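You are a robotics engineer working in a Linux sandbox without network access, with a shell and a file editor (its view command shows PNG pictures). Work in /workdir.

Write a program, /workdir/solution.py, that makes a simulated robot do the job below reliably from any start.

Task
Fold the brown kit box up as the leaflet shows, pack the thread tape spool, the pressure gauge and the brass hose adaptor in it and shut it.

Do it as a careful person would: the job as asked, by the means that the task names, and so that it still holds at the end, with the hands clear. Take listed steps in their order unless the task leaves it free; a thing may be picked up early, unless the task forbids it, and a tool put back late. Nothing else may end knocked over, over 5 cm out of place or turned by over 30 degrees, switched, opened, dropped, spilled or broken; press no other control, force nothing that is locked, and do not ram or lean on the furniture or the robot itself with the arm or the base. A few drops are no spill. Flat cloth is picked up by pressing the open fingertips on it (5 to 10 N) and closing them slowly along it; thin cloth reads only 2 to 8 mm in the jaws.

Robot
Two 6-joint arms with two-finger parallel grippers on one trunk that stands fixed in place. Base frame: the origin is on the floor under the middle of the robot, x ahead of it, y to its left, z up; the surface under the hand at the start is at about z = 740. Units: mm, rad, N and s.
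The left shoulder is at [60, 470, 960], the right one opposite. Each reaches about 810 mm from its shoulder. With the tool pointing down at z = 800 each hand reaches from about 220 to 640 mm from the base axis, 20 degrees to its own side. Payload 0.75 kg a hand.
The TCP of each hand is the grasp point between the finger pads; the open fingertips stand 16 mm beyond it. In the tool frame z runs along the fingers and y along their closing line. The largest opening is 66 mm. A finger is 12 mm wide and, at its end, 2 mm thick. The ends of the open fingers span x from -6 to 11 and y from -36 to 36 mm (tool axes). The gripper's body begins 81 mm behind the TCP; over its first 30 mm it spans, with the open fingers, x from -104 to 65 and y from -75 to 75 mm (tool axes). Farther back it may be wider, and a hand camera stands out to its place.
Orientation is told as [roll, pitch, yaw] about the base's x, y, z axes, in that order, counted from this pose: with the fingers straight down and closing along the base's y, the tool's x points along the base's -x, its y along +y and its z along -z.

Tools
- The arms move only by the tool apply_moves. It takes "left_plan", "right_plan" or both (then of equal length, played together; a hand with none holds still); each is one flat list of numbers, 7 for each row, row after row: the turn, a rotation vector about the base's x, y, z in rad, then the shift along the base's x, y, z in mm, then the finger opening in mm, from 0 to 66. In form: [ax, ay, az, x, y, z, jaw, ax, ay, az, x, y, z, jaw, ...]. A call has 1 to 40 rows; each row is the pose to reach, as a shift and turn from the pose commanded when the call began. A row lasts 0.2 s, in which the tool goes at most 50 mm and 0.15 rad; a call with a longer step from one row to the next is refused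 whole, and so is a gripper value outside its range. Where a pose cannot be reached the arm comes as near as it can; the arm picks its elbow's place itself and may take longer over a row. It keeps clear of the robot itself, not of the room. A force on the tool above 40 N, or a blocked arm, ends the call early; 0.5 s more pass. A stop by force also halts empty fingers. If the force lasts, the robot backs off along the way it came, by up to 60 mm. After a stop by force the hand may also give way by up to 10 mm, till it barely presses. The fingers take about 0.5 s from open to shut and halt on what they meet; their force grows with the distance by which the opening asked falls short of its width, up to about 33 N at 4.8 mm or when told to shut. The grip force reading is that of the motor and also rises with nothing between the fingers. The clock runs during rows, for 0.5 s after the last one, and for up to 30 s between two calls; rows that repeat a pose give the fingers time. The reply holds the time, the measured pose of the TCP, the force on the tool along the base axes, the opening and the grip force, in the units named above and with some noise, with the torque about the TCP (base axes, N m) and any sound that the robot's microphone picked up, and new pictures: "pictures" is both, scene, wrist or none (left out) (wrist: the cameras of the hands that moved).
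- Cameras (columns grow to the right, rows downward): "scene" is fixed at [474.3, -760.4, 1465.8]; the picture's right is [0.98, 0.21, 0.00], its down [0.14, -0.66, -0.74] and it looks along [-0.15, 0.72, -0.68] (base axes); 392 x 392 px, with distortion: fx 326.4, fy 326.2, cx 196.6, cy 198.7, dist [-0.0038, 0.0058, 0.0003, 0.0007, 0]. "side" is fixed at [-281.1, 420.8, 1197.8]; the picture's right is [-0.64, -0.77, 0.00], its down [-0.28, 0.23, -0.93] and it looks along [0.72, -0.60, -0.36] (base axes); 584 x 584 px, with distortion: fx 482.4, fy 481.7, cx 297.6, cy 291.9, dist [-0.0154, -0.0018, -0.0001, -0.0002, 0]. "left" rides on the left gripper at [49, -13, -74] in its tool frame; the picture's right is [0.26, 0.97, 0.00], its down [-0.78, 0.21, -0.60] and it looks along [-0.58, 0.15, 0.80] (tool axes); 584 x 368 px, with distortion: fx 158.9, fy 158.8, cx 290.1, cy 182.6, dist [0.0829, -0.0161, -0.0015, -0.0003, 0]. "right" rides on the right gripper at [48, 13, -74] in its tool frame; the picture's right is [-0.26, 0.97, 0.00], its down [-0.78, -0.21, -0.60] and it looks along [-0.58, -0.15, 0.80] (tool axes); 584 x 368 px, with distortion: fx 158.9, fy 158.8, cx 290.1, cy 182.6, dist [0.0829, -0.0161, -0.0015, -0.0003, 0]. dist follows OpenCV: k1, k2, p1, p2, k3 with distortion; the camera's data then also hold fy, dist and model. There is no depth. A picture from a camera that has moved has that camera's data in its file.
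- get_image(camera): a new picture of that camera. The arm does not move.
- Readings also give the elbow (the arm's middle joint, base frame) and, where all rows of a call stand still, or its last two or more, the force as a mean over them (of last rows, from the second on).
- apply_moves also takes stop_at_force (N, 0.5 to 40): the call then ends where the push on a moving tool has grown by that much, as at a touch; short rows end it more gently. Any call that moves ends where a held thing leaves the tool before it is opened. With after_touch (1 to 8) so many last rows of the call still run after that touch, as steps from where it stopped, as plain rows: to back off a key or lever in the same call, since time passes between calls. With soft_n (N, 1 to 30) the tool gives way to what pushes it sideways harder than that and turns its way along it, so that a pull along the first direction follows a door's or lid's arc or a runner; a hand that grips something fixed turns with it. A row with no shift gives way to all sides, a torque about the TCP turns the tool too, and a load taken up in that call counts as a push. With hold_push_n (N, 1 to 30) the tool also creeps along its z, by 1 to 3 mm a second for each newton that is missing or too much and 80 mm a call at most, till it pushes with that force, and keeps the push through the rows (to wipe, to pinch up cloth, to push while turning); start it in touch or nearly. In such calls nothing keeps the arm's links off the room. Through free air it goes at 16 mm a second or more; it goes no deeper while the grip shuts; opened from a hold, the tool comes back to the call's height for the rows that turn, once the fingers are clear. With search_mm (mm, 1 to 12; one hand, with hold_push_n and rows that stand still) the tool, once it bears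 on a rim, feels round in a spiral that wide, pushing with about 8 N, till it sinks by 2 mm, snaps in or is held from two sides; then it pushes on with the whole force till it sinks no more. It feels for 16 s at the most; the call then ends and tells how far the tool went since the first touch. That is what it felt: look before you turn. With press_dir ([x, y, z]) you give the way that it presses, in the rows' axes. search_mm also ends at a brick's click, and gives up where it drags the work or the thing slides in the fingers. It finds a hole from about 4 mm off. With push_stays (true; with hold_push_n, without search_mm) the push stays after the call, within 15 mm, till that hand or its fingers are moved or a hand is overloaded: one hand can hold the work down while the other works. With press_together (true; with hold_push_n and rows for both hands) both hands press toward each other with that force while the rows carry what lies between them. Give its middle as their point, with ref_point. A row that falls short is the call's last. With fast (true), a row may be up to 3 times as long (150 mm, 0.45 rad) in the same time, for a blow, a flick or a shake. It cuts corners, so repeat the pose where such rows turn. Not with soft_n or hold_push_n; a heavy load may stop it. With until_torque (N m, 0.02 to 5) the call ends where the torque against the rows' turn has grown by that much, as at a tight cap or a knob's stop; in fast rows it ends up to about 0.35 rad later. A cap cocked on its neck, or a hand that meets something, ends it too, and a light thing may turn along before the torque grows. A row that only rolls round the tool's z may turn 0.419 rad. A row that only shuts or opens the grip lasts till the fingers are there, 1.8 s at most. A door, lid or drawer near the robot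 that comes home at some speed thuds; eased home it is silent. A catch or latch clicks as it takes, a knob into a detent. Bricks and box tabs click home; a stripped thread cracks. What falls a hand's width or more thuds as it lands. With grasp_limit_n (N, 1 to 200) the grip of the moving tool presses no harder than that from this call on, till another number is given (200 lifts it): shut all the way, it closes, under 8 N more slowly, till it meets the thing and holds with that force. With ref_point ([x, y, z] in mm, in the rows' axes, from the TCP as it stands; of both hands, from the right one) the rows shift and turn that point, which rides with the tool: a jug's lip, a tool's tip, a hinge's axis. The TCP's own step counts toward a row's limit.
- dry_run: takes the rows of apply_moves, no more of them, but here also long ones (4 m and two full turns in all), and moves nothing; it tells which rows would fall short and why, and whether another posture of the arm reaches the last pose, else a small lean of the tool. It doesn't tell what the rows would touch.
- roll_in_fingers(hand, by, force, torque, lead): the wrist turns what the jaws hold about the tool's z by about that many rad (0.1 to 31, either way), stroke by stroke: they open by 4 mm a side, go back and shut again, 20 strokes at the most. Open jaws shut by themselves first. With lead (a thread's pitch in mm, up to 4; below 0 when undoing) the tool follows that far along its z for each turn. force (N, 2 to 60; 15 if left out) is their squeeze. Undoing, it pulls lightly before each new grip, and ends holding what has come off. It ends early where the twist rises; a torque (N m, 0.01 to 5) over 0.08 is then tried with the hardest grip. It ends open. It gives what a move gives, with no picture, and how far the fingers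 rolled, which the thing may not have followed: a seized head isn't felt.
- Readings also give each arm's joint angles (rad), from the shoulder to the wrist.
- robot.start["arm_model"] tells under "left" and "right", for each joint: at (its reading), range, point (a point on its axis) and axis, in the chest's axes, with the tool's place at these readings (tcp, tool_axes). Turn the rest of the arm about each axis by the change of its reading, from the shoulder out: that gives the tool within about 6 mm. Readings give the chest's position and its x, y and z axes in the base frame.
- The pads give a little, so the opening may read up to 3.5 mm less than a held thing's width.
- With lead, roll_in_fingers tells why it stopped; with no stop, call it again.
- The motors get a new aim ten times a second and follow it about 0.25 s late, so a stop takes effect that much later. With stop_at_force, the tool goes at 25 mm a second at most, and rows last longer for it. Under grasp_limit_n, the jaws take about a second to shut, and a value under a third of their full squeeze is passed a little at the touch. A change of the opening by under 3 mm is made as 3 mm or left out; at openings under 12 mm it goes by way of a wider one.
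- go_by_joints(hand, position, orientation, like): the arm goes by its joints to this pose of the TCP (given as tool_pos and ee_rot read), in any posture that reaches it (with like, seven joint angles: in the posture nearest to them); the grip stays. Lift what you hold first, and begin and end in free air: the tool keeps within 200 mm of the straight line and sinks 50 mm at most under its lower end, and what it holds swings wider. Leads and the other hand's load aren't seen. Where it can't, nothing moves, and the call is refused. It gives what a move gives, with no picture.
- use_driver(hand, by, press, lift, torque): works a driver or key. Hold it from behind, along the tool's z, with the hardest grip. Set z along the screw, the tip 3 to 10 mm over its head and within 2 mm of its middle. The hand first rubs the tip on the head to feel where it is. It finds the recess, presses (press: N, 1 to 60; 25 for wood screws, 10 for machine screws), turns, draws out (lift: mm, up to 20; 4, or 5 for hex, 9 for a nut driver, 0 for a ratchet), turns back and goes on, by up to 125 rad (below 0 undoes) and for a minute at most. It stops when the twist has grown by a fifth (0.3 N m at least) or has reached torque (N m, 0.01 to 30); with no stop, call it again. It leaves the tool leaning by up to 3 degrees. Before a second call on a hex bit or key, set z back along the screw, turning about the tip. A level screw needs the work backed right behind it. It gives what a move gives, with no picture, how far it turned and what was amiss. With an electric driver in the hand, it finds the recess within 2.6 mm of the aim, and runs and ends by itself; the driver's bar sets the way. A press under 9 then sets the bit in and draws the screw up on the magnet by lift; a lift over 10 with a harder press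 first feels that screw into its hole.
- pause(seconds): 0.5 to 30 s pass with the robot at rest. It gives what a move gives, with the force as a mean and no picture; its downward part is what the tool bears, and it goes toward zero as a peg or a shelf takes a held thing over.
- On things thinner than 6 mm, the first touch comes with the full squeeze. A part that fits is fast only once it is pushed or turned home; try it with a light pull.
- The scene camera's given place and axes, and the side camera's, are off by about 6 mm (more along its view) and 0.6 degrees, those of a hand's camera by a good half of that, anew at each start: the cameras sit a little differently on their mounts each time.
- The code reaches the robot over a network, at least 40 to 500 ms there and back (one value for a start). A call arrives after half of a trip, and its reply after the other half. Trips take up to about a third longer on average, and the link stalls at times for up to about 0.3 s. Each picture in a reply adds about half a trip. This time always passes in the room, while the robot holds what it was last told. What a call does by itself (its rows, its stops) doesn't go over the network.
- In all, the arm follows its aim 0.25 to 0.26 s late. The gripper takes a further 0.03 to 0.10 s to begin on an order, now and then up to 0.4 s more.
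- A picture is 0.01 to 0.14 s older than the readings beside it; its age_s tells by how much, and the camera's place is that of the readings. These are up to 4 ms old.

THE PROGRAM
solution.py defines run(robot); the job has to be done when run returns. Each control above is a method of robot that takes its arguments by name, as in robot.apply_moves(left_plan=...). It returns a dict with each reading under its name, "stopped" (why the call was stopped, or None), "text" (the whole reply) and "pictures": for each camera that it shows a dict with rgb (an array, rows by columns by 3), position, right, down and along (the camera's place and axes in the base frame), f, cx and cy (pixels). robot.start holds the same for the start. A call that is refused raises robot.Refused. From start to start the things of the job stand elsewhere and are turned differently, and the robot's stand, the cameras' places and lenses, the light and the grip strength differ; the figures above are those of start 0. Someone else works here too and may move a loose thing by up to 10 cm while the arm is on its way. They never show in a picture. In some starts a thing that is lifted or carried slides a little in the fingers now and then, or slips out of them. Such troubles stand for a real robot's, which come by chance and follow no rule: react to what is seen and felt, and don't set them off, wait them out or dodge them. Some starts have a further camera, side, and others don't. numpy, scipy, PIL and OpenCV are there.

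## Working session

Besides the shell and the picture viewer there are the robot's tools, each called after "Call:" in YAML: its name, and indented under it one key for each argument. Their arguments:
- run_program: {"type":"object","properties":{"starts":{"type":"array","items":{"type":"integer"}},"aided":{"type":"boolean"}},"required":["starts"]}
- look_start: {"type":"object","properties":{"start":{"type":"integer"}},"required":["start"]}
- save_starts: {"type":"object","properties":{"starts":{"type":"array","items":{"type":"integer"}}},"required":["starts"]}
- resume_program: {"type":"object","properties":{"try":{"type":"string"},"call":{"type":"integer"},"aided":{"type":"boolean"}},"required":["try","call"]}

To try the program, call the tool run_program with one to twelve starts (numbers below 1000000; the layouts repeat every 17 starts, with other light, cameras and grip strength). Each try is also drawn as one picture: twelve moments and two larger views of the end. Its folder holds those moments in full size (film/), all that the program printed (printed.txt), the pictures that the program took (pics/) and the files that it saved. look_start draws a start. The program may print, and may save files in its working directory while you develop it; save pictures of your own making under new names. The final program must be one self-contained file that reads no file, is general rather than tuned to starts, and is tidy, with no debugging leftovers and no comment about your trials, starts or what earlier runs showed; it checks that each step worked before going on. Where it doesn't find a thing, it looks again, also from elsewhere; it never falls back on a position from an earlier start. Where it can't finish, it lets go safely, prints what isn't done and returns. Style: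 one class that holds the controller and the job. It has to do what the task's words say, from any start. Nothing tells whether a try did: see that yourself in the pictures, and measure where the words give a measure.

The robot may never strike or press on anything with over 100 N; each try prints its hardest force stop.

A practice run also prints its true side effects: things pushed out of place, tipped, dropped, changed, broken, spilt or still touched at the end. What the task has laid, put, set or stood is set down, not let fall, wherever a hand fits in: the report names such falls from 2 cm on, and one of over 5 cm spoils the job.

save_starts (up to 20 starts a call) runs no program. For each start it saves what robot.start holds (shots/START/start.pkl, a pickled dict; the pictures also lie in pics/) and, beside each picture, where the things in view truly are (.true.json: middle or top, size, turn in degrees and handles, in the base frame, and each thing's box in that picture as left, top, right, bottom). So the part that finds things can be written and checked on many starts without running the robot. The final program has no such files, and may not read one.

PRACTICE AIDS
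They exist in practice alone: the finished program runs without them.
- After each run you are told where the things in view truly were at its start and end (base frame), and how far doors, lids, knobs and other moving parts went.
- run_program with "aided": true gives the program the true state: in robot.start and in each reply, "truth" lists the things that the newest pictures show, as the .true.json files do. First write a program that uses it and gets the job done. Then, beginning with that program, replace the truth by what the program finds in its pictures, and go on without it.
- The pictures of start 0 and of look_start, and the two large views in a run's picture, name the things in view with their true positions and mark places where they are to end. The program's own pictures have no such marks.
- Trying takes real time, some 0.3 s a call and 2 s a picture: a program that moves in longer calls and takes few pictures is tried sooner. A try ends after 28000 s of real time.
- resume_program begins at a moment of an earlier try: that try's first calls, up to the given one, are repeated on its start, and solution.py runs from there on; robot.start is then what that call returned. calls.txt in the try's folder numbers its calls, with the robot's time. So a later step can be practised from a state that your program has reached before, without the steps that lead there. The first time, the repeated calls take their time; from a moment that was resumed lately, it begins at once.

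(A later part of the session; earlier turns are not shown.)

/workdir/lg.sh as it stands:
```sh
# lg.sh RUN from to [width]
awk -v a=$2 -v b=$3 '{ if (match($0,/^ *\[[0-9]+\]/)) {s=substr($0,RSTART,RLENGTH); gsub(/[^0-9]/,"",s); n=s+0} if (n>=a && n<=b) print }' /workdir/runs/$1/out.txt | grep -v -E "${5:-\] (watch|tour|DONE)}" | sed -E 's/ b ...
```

```bash
cd /workdir && sh lg.sh 057_start9 269 440 230 '\] (watch|tour|DONE)'; echo; echo START3; sh lg.sh 057_start3 336 450 230 '\] (watch|tour|DONE|team|place|shift)'
```

```text
[269] measure wing+ 95 25 20.5 97.1
[269] inspected wing+ l tip (-7.1 170.2 208.4) miss (-1.7 1.1 3.1) F (0.9 1.2 -2.7) jaw 0 (-0.9 4 0.1) {wing+:[97.1 95.3]}
== state 269 fold the wing+ t 763 cpu 66
[269] team 4.6 left [12 1771]
[269] place (509.1 -48 0.7) [4.3 []] 251
[277] at edge l tip (-4 263.9 1.1) miss (0.7 -4 -0.5) F (-0.3 14.6 5.5) jaw 31.5 (-2.2 5 -0.1) {}
[279] lifted l tip (-3 244.6 34.7) miss (1.7 -13.1 4.4) F (1.7 2.1 -3.9) jaw 29.9 (-2.2 11 0.9) {flap:[2.8 0] wing-:[91.8 93.6]}
[280] measure flap 0 35.5 35.5 2.8
[280] rest l tip (-6.3 288 47.3) miss (-1.3 -0.8 0.4) F (0.8 -6.3 -4.3) jaw 29.9 (-1.1 1.7 -0.1) {}
[283] at edge l tip (-7.7 261.6 2.3) miss (-3.2 -6.2 0.8) F (1.7 15 4.9) jaw 31.7 (-4.1 5.7 -0.1) {wing-:[86.6 93.6]}
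[285] lifted l tip (-11.3 246 33.8) miss (-6.8 -11.6 3.5) F (0.3 0 -5.1) jaw 29.9 (-6.1 11.7 -0.1) {flap:[8.2 0.5] wing-:[83.3 93.6]}
[286] measure flap 4 32 32 8.2
[286] rest l tip (-1.4 290.7 45.9) miss (-0.4 -1.4 -0.3) F (0.8 -7.3 -3) jaw 29.9 (-1 1.5 0.1) {wing-:[83.3 93.6]}
[289] at edge l tip (-7.7 259.9 4.4) miss (-3.2 -7.9 2.8) F (3 14.3 3) jaw 31.9 (-7 4.5 -0.9) {}
[291] lifted l tip (-10 246.9 33.9) miss (-5.5 -10.7 3.6) F (-0.2 0.4 -4.9) jaw 29.9 (-9 4.5 -0.9) {flap:[13.6 5.4]}
[292] measure flap 0 23.4 23.4 13.6
[292] rest l tip (-1.2 289.7 46.9) miss (-0.8 0.7 0.8) F (-0.8 -1.6 -2.3) jaw 29.9 (-1.9 -0.1 0.4) {flap:[13.6 2.6] wing-:[82.1 93.6]}
[294] AGAIN fold the flap
[294] team 6.5 left [10 602]
[294] place (522.1 -74.1 0.7) [5.4 [(491.1 -74.1 0.7)]] 26
[294] shift right (522.1 -74.1 0.7) (491.1 -74.1 0.7)
[298] team 4.5 left [12 1771]
[301] search 1.4 1.5 (-1.6 1.6 -0)
[307] pressed l tip (-6.1 214.3 36.3) miss (-1.5 -4.4 3.3) F (0.3 -4.7 -1.2) jaw 30.4 (-6.8 7.1 0) {flap:[96.9 9.7] wing-:[76.8 93.5]}
[312] measure flap 45 38.4 38.4 49.5
[312] inspected flap l tip (16.8 220 210) miss (2.1 -2.2 0.6) F (0.2 -0.3 -4.4) jaw 0 (1.1 3.2 0.8) {flap:[49.5 47.5] wing-:[76.8 93.6]}
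== state 312 fold the flap t 886 cpu 95
[312] team inf None [None None]
[312] place (502.1 -77.8 0.7) [1.8 [(378.1 46.2 0.2)]] 1
[312] team inf None [None None]
[312] place (502.1 -77.8 0.7) [1.5 [(440.1 -108.8 0.5)]] 2
[312] packers {left:13.8 right:2.3}
[312] team inf None [None None]
[312] place (502.1 -77.8 0.7) [1.5 [(440.1 -108.8 0.5)]] 2
[312] shift right (502.1 -77.8 0.7) (440.1 -108.8 0.5)
[315] search 1.9 2 (-1.6 -3.1 -0)
[318] team 0.1 right [1 None]
[318] team 0 right [1 None]
[321] search 1.8 1.9 (-1.6 0 0)
[322] part adaptor (335.6 -385.8 0) 0.9 (342 -387 -4.6)
[323] part adaptor (336.9 -388 0) 0.8 (342 -387 -4.6)
[325] gripped r tip (-217.9 -207.6 -0.1) miss (-2 0.1 -2.7) F (-1.5 0.5 1.1) jaw 35.9 (-2 -0.1 -0.2) {wing-:[76.9 93.6]}
[329] put r tip (6.7 -24.1 3.6) miss (-2.3 0.9 -1.8) F (1.2 0.5 1.9) jaw 35.9 (-2 -0.1 -0.2) {wing-:[76.9 93.6]}
[331] part adaptor (451.1 -120.6 0) 0.7 (456 -121 -3.2)
[331] AGAIN pack the adaptor
[331] team 0.7 right [1 None]
[332] part adaptor (455.1 -124.6 0) 0.6 (456 -121 -3.2)
[333] part adaptor (453.3 -125.7 0) 0.6 (456 -121 -3.2)
[335] gripped r tip (2.4 -21.4 6.4) miss (-0.6 0.7 1) F (-1.2 0.8 4.5) jaw 35.9 (0 0.9 -0.2) {wing-:[76.9 93.6]}
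[335] aside adaptor right 0.8 (453.3 -125.7 0) (560 -360 746.8)
[339] put r tip (-4.9 -279.6 3.4) miss (-2.1 -0.1 -2) F (-3.9 1.4 4.6) jaw 35.6 (0 0.9 -0.2) {wing-:[76.9 93.6]}
[341] part adaptor (557.1 -362.9 0) 0.6 (561 -357 -3.6)
[341] team 0.1 right [1 None]
[345] search 1.3 1.4 (-3.1 0 0)
[346] part adaptor (557.8 -360 0) 0.8 (561 -357 -3.6)
[347] part adaptor (557.6 -361.3 0) 0.8 (561 -357 -3.6)
[349] gripped r tip (-6.5 -281.2 0.8) miss (-0.9 -1.4 -1.8) F (-2 0.1 2.6) jaw 36.7 (-0 1.1 -0.3) {wing-:[76.9 93.6]}
[353] put r tip (8.4 -23 4.6) miss (-0.6 2 -0.8) F (3.2 1.2 6.6) jaw 36.7 (-0 1.1 -0.3) {wing-:[76.9 93.6]}
[355] part adaptor (451.1 -119.8 0) 0.7 (456 -118 -3.1)
[355] AGAIN pack the adaptor
[355] team 0.7 right [1 None]
[356] part adaptor (454.8 -122.6 0) 0.6 (456 -118 -3.1)
[357] part adaptor (456.8 -122.4 0) 0.6 (456 -118 -3.1)
[359] gripped r tip (7.5 -20.2 6.6) miss (-0.1 0.6 1.2) F (-4.9 -1.4 3.9) jaw 35.9 (1 1.1 -0.3) {wing-:[76.9 93.6]}
[359] aside adaptor right 0.8 (456.8 -122.4 0) (560 -360 746.8)
[363] put r tip (-4.2 -280.8 2.9) miss (-1.5 -1.1 -2.5) F (3.5 -1.3 5.9) jaw 35.9 (1 1.1 -0.3) {wing-:[76.9 93.6]}
[365] part adaptor (557.8 -359.8 0) 0.6 (561 -356 -3.6)
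[365] team 0.1 right [1 None]
[368] search 1.3 1.5 (-3.1 0 0)
[369] part adaptor (557.3 -360.4 0) 0.6 (561 -356 -3.6)
[370] part adaptor (557.3 -360.7 0) 0.7 (561 -356 -3.6)
[372] gripped r tip (-5.7 -280.5 3.3) miss (-0.4 -1.3 0.7) F (1.9 -1.2 4) jaw 35.9 (0.9 1.2 -0.3) {wing-:[76.9 93.6]}
[376] put r tip (9.8 -21.3 6.5) miss (0.8 3.7 1.1) F (-6.7 -1.1 8.1) jaw 35.9 (0.9 1.2 -0.3) {wing-:[76.9 93.6]}
[378] part adaptor (457.5 -121.8 0) 0.6 (458 -117 -3.2)
== state 378 pack the adaptor t 1035.7 cpu 104
[378] team 0.2 right [0 None]
[381] search 1.3 1.5 (-3.1 -1.6 0)
[382] part spool (450.2 -378.4 0) 0.9 (454 -380 1.2)
[383] part spool (449.1 -379.1 0) 0.9 (454 -380 1.2)
[385] gripped r tip (-112.8 -247.8 1.1) miss (-1.9 1.2 -1.5) F (-4.6 2 4.8) jaw 52.8 (0.9 1.4 -0.3) {wing-:[76.9 93.6]}
[389] put r tip (-38.8 3 4.3) miss (0.2 0 -1.1) F (-1.9 -1.3 4.7) jaw 52.8 (0.9 1.4 -0.3) {wing-:[76.9 93.6]}
[391] part spool (407.2 -118.9 0) 0.9 (408 -122 1.1)
== state 391 pack the spool t 1063.3 cpu 105
[391] team 0.4 right [0 None]
[393] part gauge (484 -249.1 2.4) 0.9 (481 -247 -3.9)
[394] part gauge (483.1 -248 2.4) 0.9 (481 -247 -3.9)
[396] gripped r tip (-23.1 -147.1 2.5) miss (0.2 -1.3 -0.1) F (-4.5 -1.1 4) jaw 41.4 (0.8 1.5 -0.3) {front ear-:[89.6 82.6] wing-:[76.9 93.6]}
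[400] put r tip (44.4 10.3 5.8) miss (1.4 0.3 0.4) F (-5.5 -1.3 4.6) jaw 41.4 (0.8 1.5 -0.3) {front ear-:[89.6 82.6] wing-:[76.9 93.6]}
[402] part gauge (477.2 -76.2 -2.3) 0.8 (472 -82 -2.7)
== state 402 pack the gauge t 1090.6 cpu 106
[402] team 1.3 left [10 6]
[409] lifted l tip (-2.2 163.3 148.9) miss (-2.2 0.5 -1.4) F (-2.8 7.3 0.4) jaw 0 (0.7 1.5 -0.3) {lid:[13.7 0] flap:[55.6 48.9]}
[410] measure back 15 -3.5 -3.5 0
[410] rest l tip (-1.1 297.5 81.4) miss (-1.1 -2.5 1.4) F (2.7 -4.1 -3.5) jaw 0 (0.7 1.5 -0.3) {back:[0 16] lid:[0.2 1] flap:[49.6 48.9] front ear-:[90 82.6] wing-:[76.9 93.6]}
[413] up l tip (-1.9 48.4 108.7) miss (-1.9 -1.6 2.7) F (-2.6 12.3 2) jaw 0 (0.7 1.5 -0.3) {back:[90.5 16] lid:[17.2 1] back ear+:[90 86.9] back ear-:[90 86.7]}
[415] cradle l tip (-1.5 50.2 67.1) miss (-1.5 -1.1 10.3) F (-3.4 17.6 15.6) jaw 57.2 (-2.3 3.5 0.7) {lid:[40.1 59] back ear+:[99.5 86.9] back ear-:[99.7 86.7]}
[417] over flap r tip (5.2 -103.7 123.1) miss (-0.1 1.2 -1.7) F (0.4 0.8 -3.7) jaw 0 (-4.3 -0.3 -0.2) {lid:[40.1 59] flap:[49.1 57] back ear+:[103.3 86.9] front ear-:[90.1 82.6] back ear-:[103.4 86.7] wing-:[73.3 93.6]}
[420] in r tip (-4.2 -24.4 55.2) miss (-4.2 28.9 1.4) F (-8.3 0.1 4.2) jaw 0 (-11.3 14.7 -1.2) {flap:[57.7 57] back ear+:[96.9 86.9] back ear-:[97 86.7] wing-:[70.9 93.6]}
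[422] out r tip (-3.7 -73.3 67) miss (0.5 1.1 -0.2) F (0.2 1.1 -4.7) jaw 0 (-12.3 15.7 -1.2) {flap:[50.1 57] wing-:[65.2 93.6]}
[424] 84 l tip (1.2 37.2 57.4) miss (1.6 -7.8 18.7) F (-3 10.1 19.2) jaw 59.2 (-12.3 15.7 -1.2) {lid:[46 59] back ear+:[108.3 86.9] back ear-:[109.2 86.7] wing-:[51.4 93.6]}
[427] home r tip (-2.4 -50.8 46.2) miss (-2.4 -8.8 -6.8) F (-7 -1.6 1.9) jaw 0 (-12.3 15.7 -1.2) {lid:[51.6 59] flap:[101.4 57] back ear+:[94.4 86.9] side-:[88.5 94.9] back ear-:[94.4 86.7] wing-:[45.4 93.6]}
[432] search 0.7 1.6 (10.9 -17.1 0)
[432] measure lid 95 -12.6 -12.6 32.5
[435] search 1 1.3 (3.1 4.7 -0)
[435] measure lid 95 -0.6 -0.6 26.8
[438] search 1.4 1.5 (0 0 0)
[438] measure lid 90 -6.5 -6.5 26.8
[438] inspected lid r tip (8 13.3 160.5) miss (-2.3 -2.7 -1) F (-10.4 -1.4 -0.7) jaw 0 (-6.3 -1.9 0.3) {back:[48.4 92.2] lid:[26.8 88.6] flap:[56.1 86] back ear+:[87.3 86.9] front ear-:[89.9 82.8] back ear-:[87.8 86.7] wing-:[66.9
== state 438 shut the lid t 1170.6 cpu 110

START3
[336] measure wing- 95 4.9 2.9 97.2
[336] inspected wing- l tip (-9.7 161.4 128.2) miss (0.8 -0.5 0.3) F (0.1 -1.4 -4.5) jaw 0 (-0.1 0.6 -0.3) {wing-:[97.2 97]}
== state 336 fold the wing- t 849.7 cpu 62
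[348] at edge l tip (-5.6 265.4 3.9) miss (-1.5 -2.6 1) F (4.7 20.1 9) jaw 32.5 (-0.9 0 -0.1) {}
[350] lifted l tip (-5.5 252.3 35.4) miss (-1.4 -5.6 3.7) F (2.5 13 1.3) jaw 31.9 (-0.9 -1 -0.1) {flap:[48 0]}
[351] rest l tip (-3.6 279.5 48.7) miss (0.5 -1.7 0.9) F (-0.9 -5.9 -5.4) jaw 30 (-0.6 -0.4 0) {flap:[19.7 20.4]}
[354] pressed l tip (-4.6 214.6 37.4) miss (-0.4 -4.5 3.1) F (-3.2 -4 -4.1) jaw 30.6 (-0.6 -0.4 0) {flap:[110.7 20.4]}
[359] measure flap 55 39 39 56.4
[359] inspected flap l tip (13.2 218 211.1) miss (0.4 0.6 3) F (1.6 0.1 -3.2) jaw 0 (0.6 1.1 0.4) {flap:[56.4 54.9]}
== state 359 fold the flap t 913.5 cpu 69
[359] packers {left:9.8 right:7.6}
[365] search 2.1 2.1 (1.6 1.6 0)
[371] part adaptor (353.6 404.2 0) 0.9 (356 403 -2.8)
[372] part adaptor (353.8 403.6 0) 0.8 (356 403 -2.8)
[374] gripped l tip (-515 245.6 1.7) miss (-1.2 -1.1 -0.9) F (0.5 0.2 3.4) jaw 35.9 (-0.1 2.3 -0.1) {}
[374] aside adaptor left 1.8 (353.8 403.6 0) (300 20 744)
[379] put l tip (-263.5 -49.5 2.3) miss (0.5 -0.2 -0.3) F (0.5 0.5 1.1) jaw 35.9 (-0.1 2.3 -0.1) {}
[381] part adaptor (299.8 17.1 0) 0.5 (300 12 -3.5)
[382] part adaptor (304.4 11.3 0) 0.9 (300 12 -3.5)
[385] part adaptor (296.7 11.1 0) 0.8 (300 12 -3.5)
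[386] part adaptor (294.7 10 0) 0.8 (300 12 -3.5)
[388] gripped r tip (-260.2 -60.8 2.4) miss (0.6 -1.1 -0.2) F (3.8 -7.7 4.4) jaw 36.3 (0.1 1.4 -0.2) {}
[392] put r tip (10.2 -25.8 3.4) miss (1.2 -0.8 -2) F (-0.5 5.1 5.1) jaw 36.3 (0.1 1.4 -0.2) {}
[394] part adaptor (505.8 -165.6 0) 0.9 (509 -164 -3.6)
== state 394 pack the adaptor t 1003.4 cpu 78
[396] part spool (354.4 -85 0) 0.9 (355 -86 -4)
[397] part spool (353.9 -86.8 0) 0.9 (355 -86 -4)
[399] gripped r tip (-150.3 -78.9 3) miss (-1 1 0.4) F (0.3 0.3 4) jaw 51.3 (-0 1.2 -0.2) {}
[403] put r tip (-38.9 3 4.9) miss (0.1 0 -0.5) F (-0.2 -0.2 7.6) jaw 51.3 (-0 1.2 -0.2) {}
[405] part spool (488.3 -112.4 0) 0.9 (489 -115 -3.2)
== state 405 pack the spool t 1027.3 cpu 79
[407] part gauge (582.6 -271.5 -0.2) 0.8 (593 -275 -0.3)
[408] part gauge (582.4 -270.6 -0.2) 0.8 (593 -275 -0.3)
[410] gripped r tip (139.5 -32.8 0.9) miss (-0.4 -1.4 -1.7) F (-2 -7.2 1) jaw 41.4 (-0.3 0.6 -0.2) {}
[414] put r tip (43.3 9.8 4.1) miss (0.3 -0.2 -1.3) F (-1.4 -8.6 6.3) jaw 41.4 (-0.3 0.6 -0.2) {}
[416] part gauge (545.7 -171.5 2.4) 0.8 (541 -164 -4)
== state 416 pack the gauge t 1054.2 cpu 80
[427] lifted l tip (-4.7 159 148.1) miss (-4.7 -3.8 -2.3) F (-7.8 4.7 -0.4) jaw 0 (-0.6 -1 0.4) {lid:[13.4 -0] flap:[59.2 54.6]}
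[428] measure back 15 -1.5 -1.5 0
[428] rest l tip (0.7 299.6 79.1) miss (0.7 -0.4 -0.9) F (8.5 -1.2 -3.8) jaw 0 (-0.6 -1 0.4) {back:[0 16] lid:[0.3 1] flap:[56.5 54.6]}
[431] up l tip (-6.3 42.2 106) miss (-6.3 -7.3 0.1) F (-10 9.1 1.7) jaw 0 (-0.6 -1 0.4) {back:[90.5 16] lid:[24.7 1] back ear+:[90 85.6] back ear-:[90 86.4]}
[433] cradle l tip (-6 48 52.3) miss (-6 -3.3 -4.6) F (-7.4 4.7 6.6) jaw 57.2 (-0.6 -1 0.4) {lid:[61.9 59]}
[435] over flap r tip (0.1 -109.6 125.2) miss (-0.4 0.1 -0.1) F (-1.5 0.7 -4.3) jaw 0 (-1.6 -1.3 0.6) {flap:[51.7 57]}
[438] in r tip (-6.1 -44.9 53.8) miss (-6.1 8.4 -0) F (-0.6 -4.9 3.6) jaw 0 (-2.6 -0.3 0.6) {back:[86.3 95.2] lid:[80.3 57.6] flap:[117.9 57]}
[440] out r tip (-6.9 -93.3 66.2) miss (-0.8 1.6 0.5) F (6.3 3.6 -5.1) jaw 0 (-2.6 -0.3 0.6) {lid:[88.9 57.6] flap:[90.1 57]}
[442] 84 l tip (-3.5 48.9 28.8) miss (-3.5 4 -9.9) F (-9.2 6.8 9.7) jaw 57.6 (-2.6 -1.3 0.6) {back:[89.2 95.2] lid:[93.9 57.6] flap:[86 57]}
[445] home r tip (-1.3 -43.6 47.1) miss (-1.3 -1.6 -5.9) F (-7.4 -4.7 2.5) jaw 0 (-2.6 -0.3 0.6) {}
[448] measure lid 100 20.2 9.2 94.5
[448] inspected lid r tip (13.2 -38.1 130.1) miss (0.1 -0.9 1.3) F (-11.8 -8.4 -1.1) jaw 0 (1.8 -2.1 0.3) {lid:[94.5 104.8]}
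== state 448 shut the lid t 1136.7 cpu 84
```

```bash
cd /workdir && sh lg.sh 057_start2 119 200 250 '\] (tour|DONE)'
```

```text
[119] search 1.6 1.8 (-1.6 0 -0)
[119] measure front ear- 85 12.4 12.4 87.7
[119] inspected front ear- l tip (33.6 16.3 77) miss (0.6 1.6 -0.7) F (-3.9 9.1 2.3) jaw 0 (2.2 2.9 0.4) {back:[-1.3 -0] lid:[0.9 -0] side-:[84.8 92.7] front ear-:[87.7 85.1]}
== state 119 fold the front ear- t 336 cpu 21
[119] team inf None [None None]
[119] place (423.2 31.9 0.7) [2.2 [(361.2 0.9 -0.1)]] 3
[119] shift left (423.2 31.9 0.7) (361.2 0.9 -0.1)
[121] watch 63.2 35.3 (0 0.2 -0)
[123] search 1.4 1.4 (0 0 0)
[126] watch 87 24.8 (0.1 -2.3 -0)
[126] team 0.6 right [4 7325]
[127] watch 96.9 46.6 (-1.3 1.4 0)
[129] search 1.4 1.8 (-4.7 1.6 0)
[132] watch 145.6 19.7 (0.1 -1.6 -0)
[136] turned r tip (58.3 -25.1 36.9) miss (-4.4 6 -0.8) F (-6.1 -8.3 -1.1) jaw 2 (2.9 1.3 -0.2) {back:[-3.4 -0] front ear+:[146.1 -41.2]}
[141] watch 92.3 1.6 (-2.9 3.7 -0)
[141] measure front ear+ 85 14.4 13.1 85.9
[141] inspected front ear+ r tip (-1.9 -49.8 116.1) miss (-2.5 0.3 -2.1) F (0.4 7.9 -2.2) jaw 0 (0.2 5.1 -0.5) {back:[-0.2 -0] front ear+:[85.9 83.8] side-:[84.8 92.6]}
== state 141 fold the front ear+ t 398.4 cpu 27
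[141] team 1.8 right [7 1303]
[143] watch 39.2 42.6 (-0.6 -2.2 0)
[145] search 1.4 1.5 (0 -4.7 0)
[148] watch 33.3 17.1 (0 -2 -0)
[150] search 1.6 1.6 (0 -3.1 -0)
[153] at edge r tip (-5.7 -154.8 -0.3) miss (-0.9 2.3 -1.9) F (-1.6 -11.5 1.2) jaw 32 (1.6 1.6 -0.1) {}
[155] lifted r tip (-9.3 -120.8 76.8) miss (-4.5 6.5 0.3) F (-0.1 -2.8 -5.4) jaw 30.4 (1.6 1.6 -0.1) {front:[39.4 -0] top:[10 -0] inner:[9 -0]}
[156] measure front 9 15 15 13.1
[156] rest r tip (-4.4 -168.4 47.9) miss (-0.4 2.5 1.3) F (0.1 2.5 3) jaw 30 (1.4 3.3 -0.3) {front:[13.1 9.8] top:[-0.4 -0] inner:[-0.1 -0] side-:[84.8 92.5]}
[159] front up r tip (-0 -86.4 68.2) miss (-0 1.5 0.6) F (-3.5 -6.3 2) jaw 55.6 (1.4 3.3 -0.3) {front:[87.7 88] top:[6.8 -0] inner:[5.9 -0] front ear+:[89.4 84.5]}
[161] rolled r tip (-2.4 -49.5 22.8) miss (-2.4 0.8 -0.8) F (-2.1 -4.6 6.7) jaw 36.2 (1.4 3.3 -0.3) {front:[90.5 50] top:[98.4 48] inner:[29 20] side+:[90.3 92.7] side-:[90.5 92.5] front ear-:[92.2 84.5]}
[167] pinched r tip (-0.7 -57.7 14.1) miss (-0.7 5.3 6.1) F (4.3 8.5 -2) jaw 21.6 (-0.6 5.3 0.7) {top:[96.1 48] inner:[63.9 20] front ear-:[89.6 84.5]}
[171] pinched r tip (-1.1 -63.2 9) miss (-1.1 -0.2 1) F (4.8 8.8 -4.5) jaw 26.6 (0.4 12.3 0.7) {front:[87.9 50] top:[51.2 48] inner:[104.5 20] lid:[-1.2 -0]}
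[175] pinched r tip (-0.5 -62.7 10) miss (-0.5 0.3 2) F (4.1 8.2 -3.9) jaw 24.6 (0.4 10.3 0.7) {top:[47.3 48] inner:[110.8 20]}
[178] watch 1.3 178.5 (0 0 0)
[180] search 0.1 0.4 (7.8 -124.4 0)
While trying to lock the front wall: the box has moved.
[187] watch 0.5 267.1 (0 0 0)
[189] search 0.2 0.5 (18.7 -7.8 0.3)
While trying to lock the front wall: the box has moved.
[194] watch 21.4 224.2 (-13.1 -7 -0.1)
[196] search 0.2 0.4 (34.2 1.6 -0.5)
While trying to lock the front wall: the box has moved.
```

View /workdir/runs/057_start2/film.png

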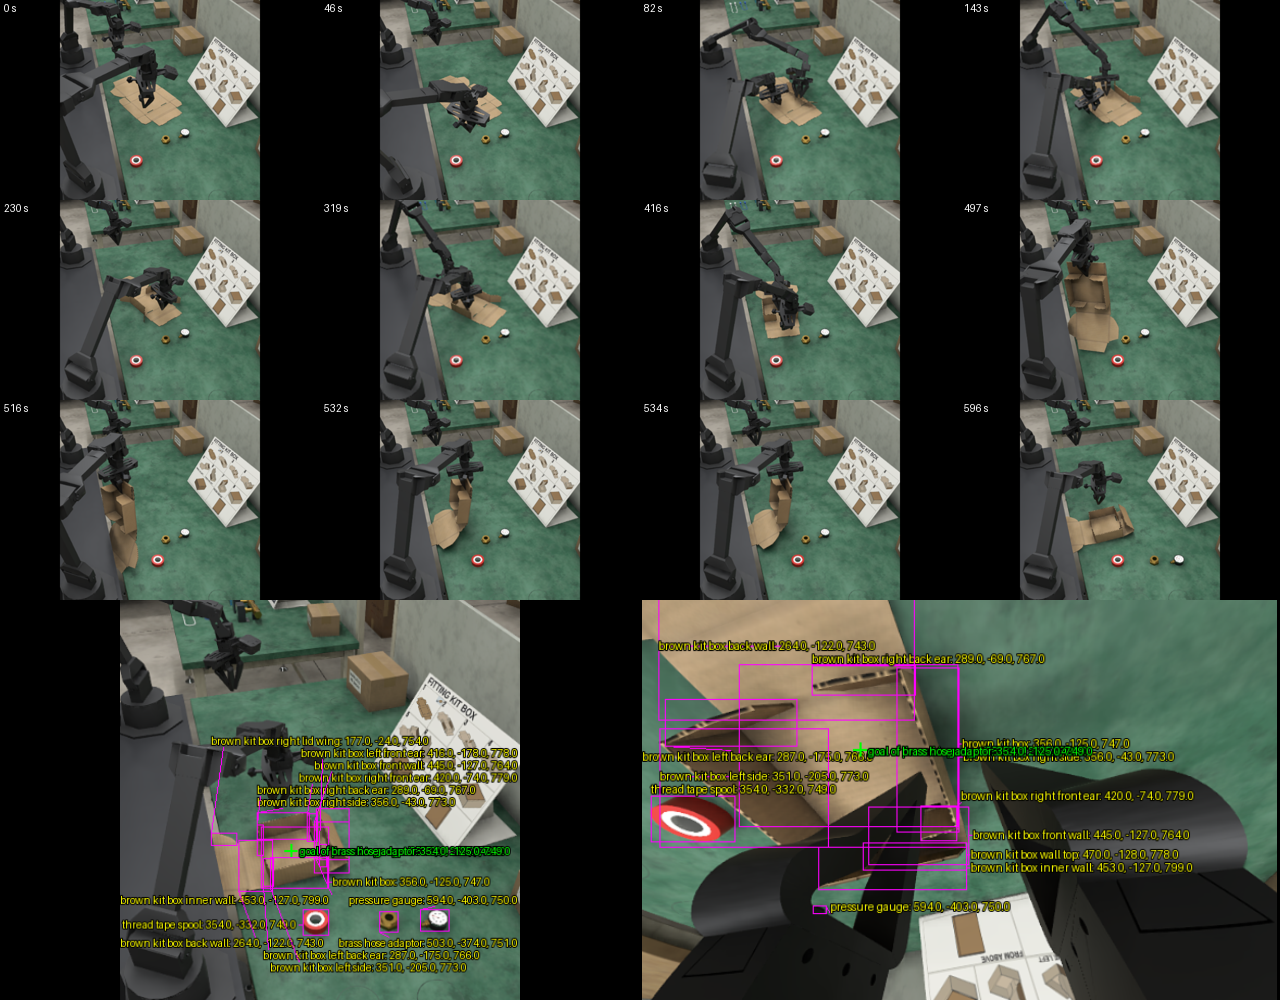

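```bash
cd /workdir && cat show.py; python3 show.py 057_start2 "[161,167,171,175,178]" 2 1.1
```

```text
import sys,pickle
from devc import *
import tools
def blank(run):
    import glob
    f=sorted(glob.glob(f'runs/{run}/state*.pkl'))
    d=KitBoxJob.__new__(KitBoxJob)
    if f: d.__dict__.update(pickle.load(open(f[0],'rb')))
    else: d.__dict__.update(pickle.load(open(sorted(glob.glob('runs/*_start'+run.split('start')[1]+'/state*.pkl'))[-1],'rb')))
    d.note=lambda *a: print(*map(brief,a)); d.true_part=lambda n:None
    return d
def load(d,r,after=False):
    d.state=r.get('after',r['state']).copy() if after else r['state'].copy(); d.doubt=r['doubt'].copy(); d.mount=r['mount']; d.looked_from=dict(r['looked']); d.true_folds=lambda: r['folds']
    return [dict(s,image=(s['rgb']*r['balance'].get(s['camera'],1)).astype(np.float32)) for s in r['shots']]
def draw(d,s,scale=1.5,folds=None,text=''):
    v=d.view(s); im=cv2.resize(np.clip(s['image'],0,255).astype(np.uint8),None,fx=scale,fy=scale,interpolation=cv2.INTER_CUBIC)
    _,_,px,_,_,free=d.outline(v,d.frames(folds),6)
    for p,f in zip(px,free): cv2.circle(im,tuple(int(x) for x in (p+.5)*scale),1,(0,255,255) if f else (255,0,255),-1)
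    cv2.putText(im,text,(5,18),0,.6,(255,255,0),2)
    return im
if __name__=='__main__':
    run=sys.argv[1]; recs=pickle.load(open(f'runs/{run}/fits.pkl','rb')); d=blank(run); ims=[]
    for n in eval(sys.argv[2]):
        rs=[r for r in recs if r['n']==n]
        if not rs: print('none',n); continue
        r=rs[-1]; sh=load(d,r,True)
        ims.append(draw(d,sh[0],float(sys.argv[4]) if len(sys.argv)>4 else 1.3,text=f"{n} {r['kind']} {r.get('tag','')}"))
    tools.sheet(ims,int(sys.argv[3]) if len(sys.argv)>3 else 2)
```

View /workdir/v/a.png

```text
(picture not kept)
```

```bash
cd /workdir && sh lg.sh 057_start9 161 222 250 '\] (watch|tour|DONE|search)'; sh lg.sh 057_start3 218 268 250 '\] (watch|tour|DONE|search)'; sh lg.sh 056_start0 128 270 200 '\] (watch|tour|DONE|search|team|place)'
```

```text
[161] measure back ear+ 85 12.8 12.8 87.3
[161] inspected back ear+ l tip (-2.6 -5.2 119.1) miss (0.6 -0.8 -1.5) F (4.7 -5.4 -3.3) jaw 0 (-0.3 1.3 -0.7) {back ear+:[87.3 87]}
== state 161 fold the back ear+ t 457.4 cpu 36
[161] team 5.7 right [5 1303]
[161] place (366.7 76.3 -0.3) [3.2 [(366.7 45.3 -0.1)]] 26
[161] shift left (366.7 76.3 -0.3) (366.7 45.3 -0.1)
[165] team 1.9 right [7 1303]
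[174] at edge r tip (-8.9 -154.9 -1.9) miss (-4.2 2.2 -3.4) F (-2.8 -13.5 1.3) jaw 31.7 (-0.6 0.7 -0.3) {front:[0.2 -0] side+:[91.9 91.9]}
[176] lifted r tip (-11.8 -121.9 74.4) miss (-7.1 5.3 -2.2) F (-2.5 -6.2 -1.9) jaw 30.4 (-0.6 0.7 -0.3) {front:[38.6 -0] top:[9.7 0] inner:[8.6 0]}
[177] measure front 9 11 11 13.1
[177] rest r tip (-4.2 -170.4 47.5) miss (1.1 1.5 0.6) F (0.2 1.2 0.5) jaw 29.9 (0.8 2.3 -0.6) {front:[13.1 9.4] top:[-0.2 0] inner:[0.1 0]}
[180] front up r tip (-1.1 -86.3 67.3) miss (-1.1 1.5 -0.3) F (-4.3 -6.7 2.6) jaw 55.7 (0.8 2.3 -0.6) {front:[87.6 88] top:[6.9 0] inner:[6 0] front ear+:[89.5 85.6] front ear-:[89.5 83.9]}
[182] rolled r tip (-3.8 -50 20.9) miss (-3.8 0.3 -2.7) F (-3.9 -8 7.9) jaw 37 (0.8 2.3 -0.6) {front:[90 50] top:[98.2 48] inner:[28.7 20]}
[188] pinched r tip (-0.4 -56.7 15) miss (-0.4 6.3 7) F (5.6 10.3 -0.6) jaw 20.5 (-3.2 2.3 -0.6) {inner:[63.6 20]}
[192] pinched r tip (0 -58.9 13.6) miss (0 4.1 5.6) F (5 9.2 -1.7) jaw 20 (-6.2 4.3 0.4) {top:[91.3 48] inner:[70.7 20]}
[196] pinched r tip (0.2 -59.3 13.4) miss (0.2 3.7 5.4) F (5.7 9.6 -2.1) jaw 17.2 (-9.2 3.3 0.4) {top:[81.3 48] inner:[85.7 20]}
[200] measure front 50 51.4 51.4 52
[200] inspected front l tip (7.9 3.4 218.2) miss (-0.5 3.3 1.5) F (-7.3 8.3 -2.7) jaw 0 (-6.4 2.8 -0.6) {front:[52 52.6] top:[57.7 56.5] inner:[47.7 42]}
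[200] AGAIN lock the front wall
[200] team 1.8 right [7 1303]
[208] front up r tip (-4.2 -39.1 58.1) miss (0.4 2.4 2.1) F (-4.4 -13.2 3.8) jaw 66 (-4.3 1.5 -0.1) {front:[90.5 90]}
[210] rolled r tip (-5 -51.6 17) miss (-5 -1.3 -6.6) F (-4.4 -6.2 2.6) jaw 36.5 (-4.3 1.5 -0.1) {front:[85.8 50] top:[72.5 48] inner:[67.2 20]}
[216] pinched r tip (1.9 -63.2 10.2) miss (1.9 -0.2 2.2) F (6.3 10.5 -3.5) jaw 8.4 (-12.3 3.5 -0.1) {front:[89.9 50] inner:[108.1 20]}
   [217] ! heard: click, click
[218] pushed r tip (1.9 -63.5 7) miss (0 -0.4 -0.2) F (-0.4 1.1 23.7) jaw 8.6 (-11.3 3.5 -0.1) {top:[80.2 48] inner:[100.2 20]}
[222] measure front 90 69 69 89.5
[222] inspected front l tip (-18.6 6.9 220.4) miss (1.1 1.6 0.5) F (-3.8 4 -1.5) jaw 0 (-2.6 1.2 -0.6) {}
== state 222 lock the front wall t 608.2 cpu 45
[222] team inf None [None None]
[222] place (385.4 39.2 -0.1) [3.6 [(509.4 -53.8 0.7)]] 26
[222] shift right (385.4 39.2 -0.1) (509.4 -53.8 0.7)
[218] measure front ear- 85 15 15 87.7
[218] inspected front ear- l tip (30.3 9.6 87.5) miss (0.6 -0.3 1.4) F (-4.8 10.4 3) jaw 0 (0.6 2.2 0.2) {front ear-:[87.7 85.1]}
== state 218 fold the front ear- t 541.4 cpu 40
[218] team 6.3 right [15 2610]
[218] place (446.6 66.2 0.7) [3.9 [(477.6 35.2 0.5)]] 26
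[218] shift left (446.6 66.2 0.7) (477.6 35.2 0.5)
[223] team 3.3 right [13 1307]
[224] part adaptor (528.2 -198.9 0) 0.8 (531 -195 -4)
[225] part adaptor (525.6 -198.9 0) 0.8 (531 -195 -4)
[227] gripped r tip (-59.4 -229.9 1.7) miss (-1 -0.4 -2.6) F (0.5 -0.4 0.8) jaw 35.9 (0.1 1.7 0.1) {side-:[91.1 91.6]}
[227] aside adaptor right 7.8 (525.6 -198.9 0) (299.9 21.9 745.7)
[232] put r tip (-161 69.3 3.4) miss (-0.5 0.5 -0.9) F (0.5 -0.6 4.4) jaw 35.9 (0.1 1.7 0.1) {}
[234] part adaptor (299.9 29.3 0) 0.8 (299 32 -3.6)
[234] team 2.7 right [13 1307]
[244] at edge r tip (2.5 -155 0.1) miss (-1.9 2.5 -3) F (-13 -13 7.1) jaw 31.9 (-0.1 -1.9 -0.4) {back:[0.1 -0]}
[246] lifted r tip (0.2 -109.3 72.7) miss (-4.2 18.2 -5.3) F (0.5 -2.7 -4.6) jaw 30.2 (-0.1 -1.9 -0.4) {front:[29.3 -0] top:[35 -0] inner:[12 -0]}
[247] measure front 15 0.4 0.4 8.4
[247] rest r tip (3.3 -169 48.6) miss (0.6 1.1 0.3) F (1.3 0.6 2.5) jaw 29.8 (-0.8 -2.7 0.5) {front:[8.4 12.3] top:[13.8 -0] inner:[0 -0]}
[250] front up r tip (-0.2 -82.1 68) miss (-0.2 5.8 0.4) F (-11.1 -3 3.5) jaw 55.7 (-0.8 -2.7 0.5) {front:[82 88] top:[25.3 -0] inner:[6 -0] front ear+:[88.7 88.1]}
[252] rolled r tip (-2.3 -47.7 17.7) miss (-2.3 2.4 -6.3) F (-9 -3.7 7.6) jaw 38.8 (-0.8 -2.7 0.5) {front:[90.5 50] top:[98.6 48] inner:[33 20] front ear-:[90 85.1]}
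[258] pinched r tip (1.9 -56.3 12.6) miss (1.9 6.7 4.6) F (12.5 6.2 -1.8) jaw 19.9 (-4.8 -2.7 -0.5) {top:[85.4 48] inner:[79.4 20] side+:[90.3 90.8]}
[262] pinched r tip (-0.5 -59.9 7.6) miss (-0.5 3.1 -0.4) F (12.2 5 -4.4) jaw 8.4 (-3.8 -4.7 0.5) {top:[72.5 48] inner:[107.7 20]}
   [263] ! heard: click, click
[264] pushed r tip (-1.3 -60.3 -0.3) miss (-0.8 -0.3 -4.9) F (-1.3 -0.4 23.4) jaw 8.7 (-3.8 -3.7 0.5) {top:[80.4 48] inner:[100 20]}
[268] measure front 90 57 57 89.5
[268] inspected front l tip (3.6 39.8 206.4) miss (2.1 2.4 -1.1) F (0.1 -0.3 -5) jaw 0 (-1.4 -0.4 0.2) {}
== state 268 lock the front wall t 665.1 cpu 48
[268] team 3 left [9 4255]
[128] shift left (423 239.9 2.8) (392 84.9 3.1)
[144] at edge l tip (8 -155.8 -0) miss (3.3 1.5 -2.4) F (5.5 -13.5 2.3) jaw 31.3 (-5.1 -1.7 -0.1) {side-:[90.9 92]}
[146] lifted l tip (8.3 -123.9 73.6) miss (3.6 6.5 -0.5) F (0.4 -3.8 -2.8) jaw 30.3 (-6.1 -1.7 -0.1) {front:[32.6 -0] top:[13.8 0] inner:[12.7 0]}
[147] measure front 9 7.5 7.5 10.4
[147] rest l tip (8 -168.5 46.7) miss (1.3 2.3 -0.5) F (-1 1.5 1.7) jaw 29.8 (-5.8 -2.2 -0.6) {front:[10.4 7.6] top:[-0.5 0] inner:[-0.2 0]}
[150] at edge l tip (6.1 -155.9 0) miss (1.5 1.4 -2.3) F (5.9 -15.9 6.5) jaw 31.6 (-5.8 -2.2 -0.6) {front:[3.2 7.6]}
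[152] lifted l tip (5.4 -124 74.9) miss (0.8 6.3 0.8) F (-1 -4 -3.5) jaw 30.3 (-5.8 -1.2 0.4) {front:[38.3 7.6] top:[8.8 0] inner:[7.8 0]}
[153] measure front 12 6 6 13.5
[153] rest l tip (6.1 -170.5 46.9) miss (-0.4 0.2 -0.3) F (-1.1 1.4 2.6) jaw 29.8 (-5.4 -2.7 -0.1) {front:[13.5 10.9] top:[-0.2 0] inner:[0.1 0]}
[156] front up l tip (0.8 -86.2 67.4) miss (0.8 1.6 -0.1) F (5.5 -4.7 3.6) jaw 55.8 (-5.4 -2.7 -0.1) {front:[89.1 88] top:[6.5 0] inner:[5.6 0] front ear-:[89.6 87.8]}
[158] roll l tip (2 -69.4 70.7) miss (2 3.3 -0.8) F (6.7 -6.1 5.2) jaw 42.5 (-5.4 -2.7 -0.1) {top:[14.7 48] inner:[12 25] front ear+:[90.1 93.1]}
[160] roll l tip (2.2 -57.4 55.5) miss (2.2 4.9 -1.7) F (3.4 -3.2 5.5) jaw 56.6 (-5.4 -2.7 -0.1) {top:[45.7 48]}
[162] roll l tip (2.9 -51.3 40.8) miss (2.9 1.9 -3.3) F (5.4 -4.4 4.8) jaw 49.1 (-5.4 -2.7 -0.1) {top:[78.5 48]}
[164] roll l tip (2.8 -52.2 31.5) miss (2.8 -0.9 -0.8) F (7.5 -5.1 8.2) jaw 34.9 (-5.4 -2.7 -0.1) {top:[97.8 48] inner:[19.8 25] side+:[90.1 90.7]}
   [165] stopped stopped in row 4 (left hand): the held thing left the tool; the commanded pose is now the measured one [0.7, 0.1, 1.9] [5.4, 7.5, 2.9]
[167] roll l tip (2.9 -51.6 26.8) miss (2.9 3.2 0.9) F (-3.1 1.5 -0.5) jaw 25.7 (-3.4 0.3 0.9) {inner:[43.2 25]}
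[169] rolled l tip (2.8 -51.5 26.8) miss (2.8 3.4 0.9) F (-3.5 1.8 -2.2) jaw 25.7 (-3.4 1.3 0.9) {}
[174] alone l tip (1.9 -50.6 27.2) miss (1.9 4.3 1.3) F (-0.6 0.1 -1.3) jaw 25.7 (-4.4 2.3 0.9) {}
[177] pinched l tip (0.5 -56.3 26.9) miss (0.5 6.7 9.9) F (6.6 -2.7 7.2) jaw 16.5 (-6.4 1.3 0.9) {inner:[62.4 25]}
[179] pushed l tip (0.7 -56.3 27) miss (0.2 0.1 3.1) F (5.1 -4 8.6) jaw 16.8 (-6.4 1.3 0.9) {}
[181] pushed l tip (0.6 -56.3 27) miss (-0.1 -0.1 3) F (0.2 0.2 8.1) jaw 17.2 (-6.4 1.3 0.9) {}
[183] pushed l tip (0.6 -56.3 27) miss (-0 0 3) F (-4.2 2.4 9.8) jaw 17.3 (-6.4 1.3 0.9) {}
[186] low l tip (-6.2 -46.2 33.1) miss (-6.2 2.8 13.1) F (6.9 -5.3 3.8) jaw 41.8 (-13.4 4.3 -0.1) {front:[83.3 50] top:[73.1 48] inner:[54.2 25]}
[189] pinched l tip (-2.6 -57.6 19.9) miss (-2.6 5.4 10.9) F (-6.2 6.1 -0.6) jaw 16.2 (-12.4 0.3 -1.1) {front:[88.7 50] top:[83.2 48] inner:[82.8 25]}
[191] pushed l tip (-2.1 -59.2 18.9) miss (0.5 -1.6 2.1) F (4.7 -3.8 9) jaw 16.5 (-12.4 -1.7 -2.1) {}
[193] pushed l tip (-2.2 -59.2 18.9) miss (-0.1 0 2.9) F (-6.8 5.2 6.4) jaw 16.7 (-12.4 -1.7 -2.1) {}
[195] pushed l tip (-2.2 -59.2 18.8) miss (0 -0 2.9) F (-6.8 6.1 7.6) jaw 16.8 (-12.4 -1.7 -2.1) {}
[198] measure front 50 56.4 56.4 51.3
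[198] inspected front l tip (-3.4 -65.7 213.8) miss (1 -3 2) F (-10.1 6.1 1.1) jaw 0 (-4.5 -3.3 -1) {front:[51.3 52.5] top:[57.3 50.3] inner:[50.3 50] front ear+:[87.7 93.1]}
[198] AGAIN lock the front wall
[207] roll l tip (0.9 -62.8 43.1) miss (0.9 2.3 1.8) F (6 -6.7 10.4) jaw 34.5 (-5.4 0.6 -0.2) {front:[71.9 50] top:[63.4 48] front ear+:[117.8 93]}
[209] roll l tip (0.5 -51.9 42.4) miss (0.5 1 13.7) F (10.3 -10.9 27.1) jaw 34.9 (-5.4 0.6 -0.2) {front:[85.2 50] top:[53.6 48] inner:[53.2 25] front ear+:[127.8 93]}
[211] roll l tip (0.6 -49.8 43.2) miss (0.6 5.1 17.4) F (9.6 -9.3 27.7) jaw 32.8 (-5.4 0.6 0.8) {front:[89 50] top:[30.7 48] inner:[76.3 25]}
[213] rolled l tip (0.4 -49.3 43.2) miss (0.4 5.6 17.4) F (8.8 -9.2 28.3) jaw 33 (-5.4 0.6 0.8) {}
[218] alone l tip (0.3 -48.5 43) miss (0.3 6.5 17.2) F (9 -8.4 28.4) jaw 32.6 (-5.4 0.6 0.8) {front ear+:[125.3 93]}
[221] pinched l tip (-1.4 -48.7 45.3) miss (-1.4 14.3 28.3) F (12.3 -7.7 36.7) jaw 27 (-6.4 1.6 0.8) {front:[91.2 50] top:[-0.2 48] inner:[110.9 25] front ear+:[116.6 93] front ear-:[111.2 87.9]}
[223] pushed l tip (-1 -49.4 45.9) miss (0.4 -0.7 3.6) F (5.7 -3.6 12.9) jaw 27.4 (-6.4 2.6 0.8) {top:[4.8 48] inner:[108.2 25] front ear+:[113.7 93] front ear-:[89.9 87.9]}
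[225] pushed l tip (-1.1 -50 45.7) miss (-0.1 -0.6 2.8) F (-5.8 3 15.9) jaw 27.9 (-6.4 2.6 0.8) {top:[11.2 48] inner:[103.5 25]}
[227] pushed l tip (-1.1 -50.9 45.6) miss (-0.1 -1 2.9) F (-5.2 2.5 15.8) jaw 28.6 (-6.4 2.6 0.8) {front:[88 50] top:[17.9 48] inner:[98.5 25] front ear+:[110 93]}
[230] low l tip (0.3 -46.7 23) miss (0.3 2.3 3) F (-0.2 -0.6 4.7) jaw 42.3 (-6.4 10.6 0.8) {top:[53.5 48] inner:[91.9 25] front ear+:[89.5 93]}
[233] pinched l tip (0.1 -62.3 8.7) miss (0.1 0.7 -0.3) F (-6.6 5.8 0.5) jaw 8.3 (-6.4 -1.4 1.8) {front:[90.1 50] top:[67.4 48] inner:[112.6 25]}
[235] pushed l tip (-0.4 -62.8 7.7) miss (-0.5 -0.4 2) F (-1.8 0.7 22.9) jaw 8.5 (-6.4 -1.4 1.8) {top:[69.7 48] inner:[110.4 25]}
[237] pushed l tip (-0.4 -62.8 7.3) miss (0 -0.1 2.6) F (5 -2.2 24.6) jaw 8.5 (-6.4 -1.4 1.8) {top:[73 48] inner:[107.2 25]}
[239] pushed l tip (-0.7 -62.7 6.7) miss (-0.3 0.2 2.4) F (5.4 -2.8 24.4) jaw 8.5 (-6.4 -1.4 1.8) {top:[76.1 48] inner:[104.2 25]}
[244] measure front 90 48.4 48.4 89.6
[244] inspected front l tip (-12.4 -66.2 212.2) miss (-2.9 -1.1 -0.7) F (-9.5 5.8 1.9) jaw 0 (-5.2 -2.2 0.2) {top:[75.8 53.1] inner:[103.2 50.9]}
[244] AGAIN lock the front wall
[250] roll l tip (8.6 -50.5 26) miss (8.6 0.3 -8) F (7.3 -4.6 1.8) jaw 38.1 (-5.4 -0.7 0.3) {}
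[252] roll l tip (6.5 -54.8 18.4) miss (6.5 0.1 -7.4) F (6.7 -4.1 2) jaw 26.9 (-5.4 -1.7 0.3) {}
[254] rolled l tip (6.4 -54.9 18.2) miss (6.4 -0 -7.7) F (6.3 -4.2 1.4) jaw 26.9 (-5.4 -1.7 0.3) {}
[259] alone l tip (6.5 -54.5 18) miss (6.5 0.4 -7.9) F (2.4 -2.4 2.8) jaw 26.9 (-5.4 -1.7 0.3) {}
[262] pinched l tip (5.7 -62.3 12.5) miss (5.7 0.7 -4.5) F (7.3 -3.5 5.3) jaw 8.3 (-5.4 -0.7 0.3) {top:[79.7 48] inner:[100.8 25]}
   [263] ! heard: click, click
[264] pushed l tip (5.4 -62.3 12) miss (-0.3 0 2.5) F (-9.4 5.5 21.8) jaw 8.7 (-5.4 -0.7 0.3) {}
[267] measure front 90 34.5 34.5 89.6
[267] inspected front l tip (-12.1 -52.4 219) miss (1.3 -0.4 2.7) F (-4.8 3.1 -1.4) jaw 0 (-4.4 -3 -0.3) {}
== state 267 lock the front wall t 662.4 cpu 15
```

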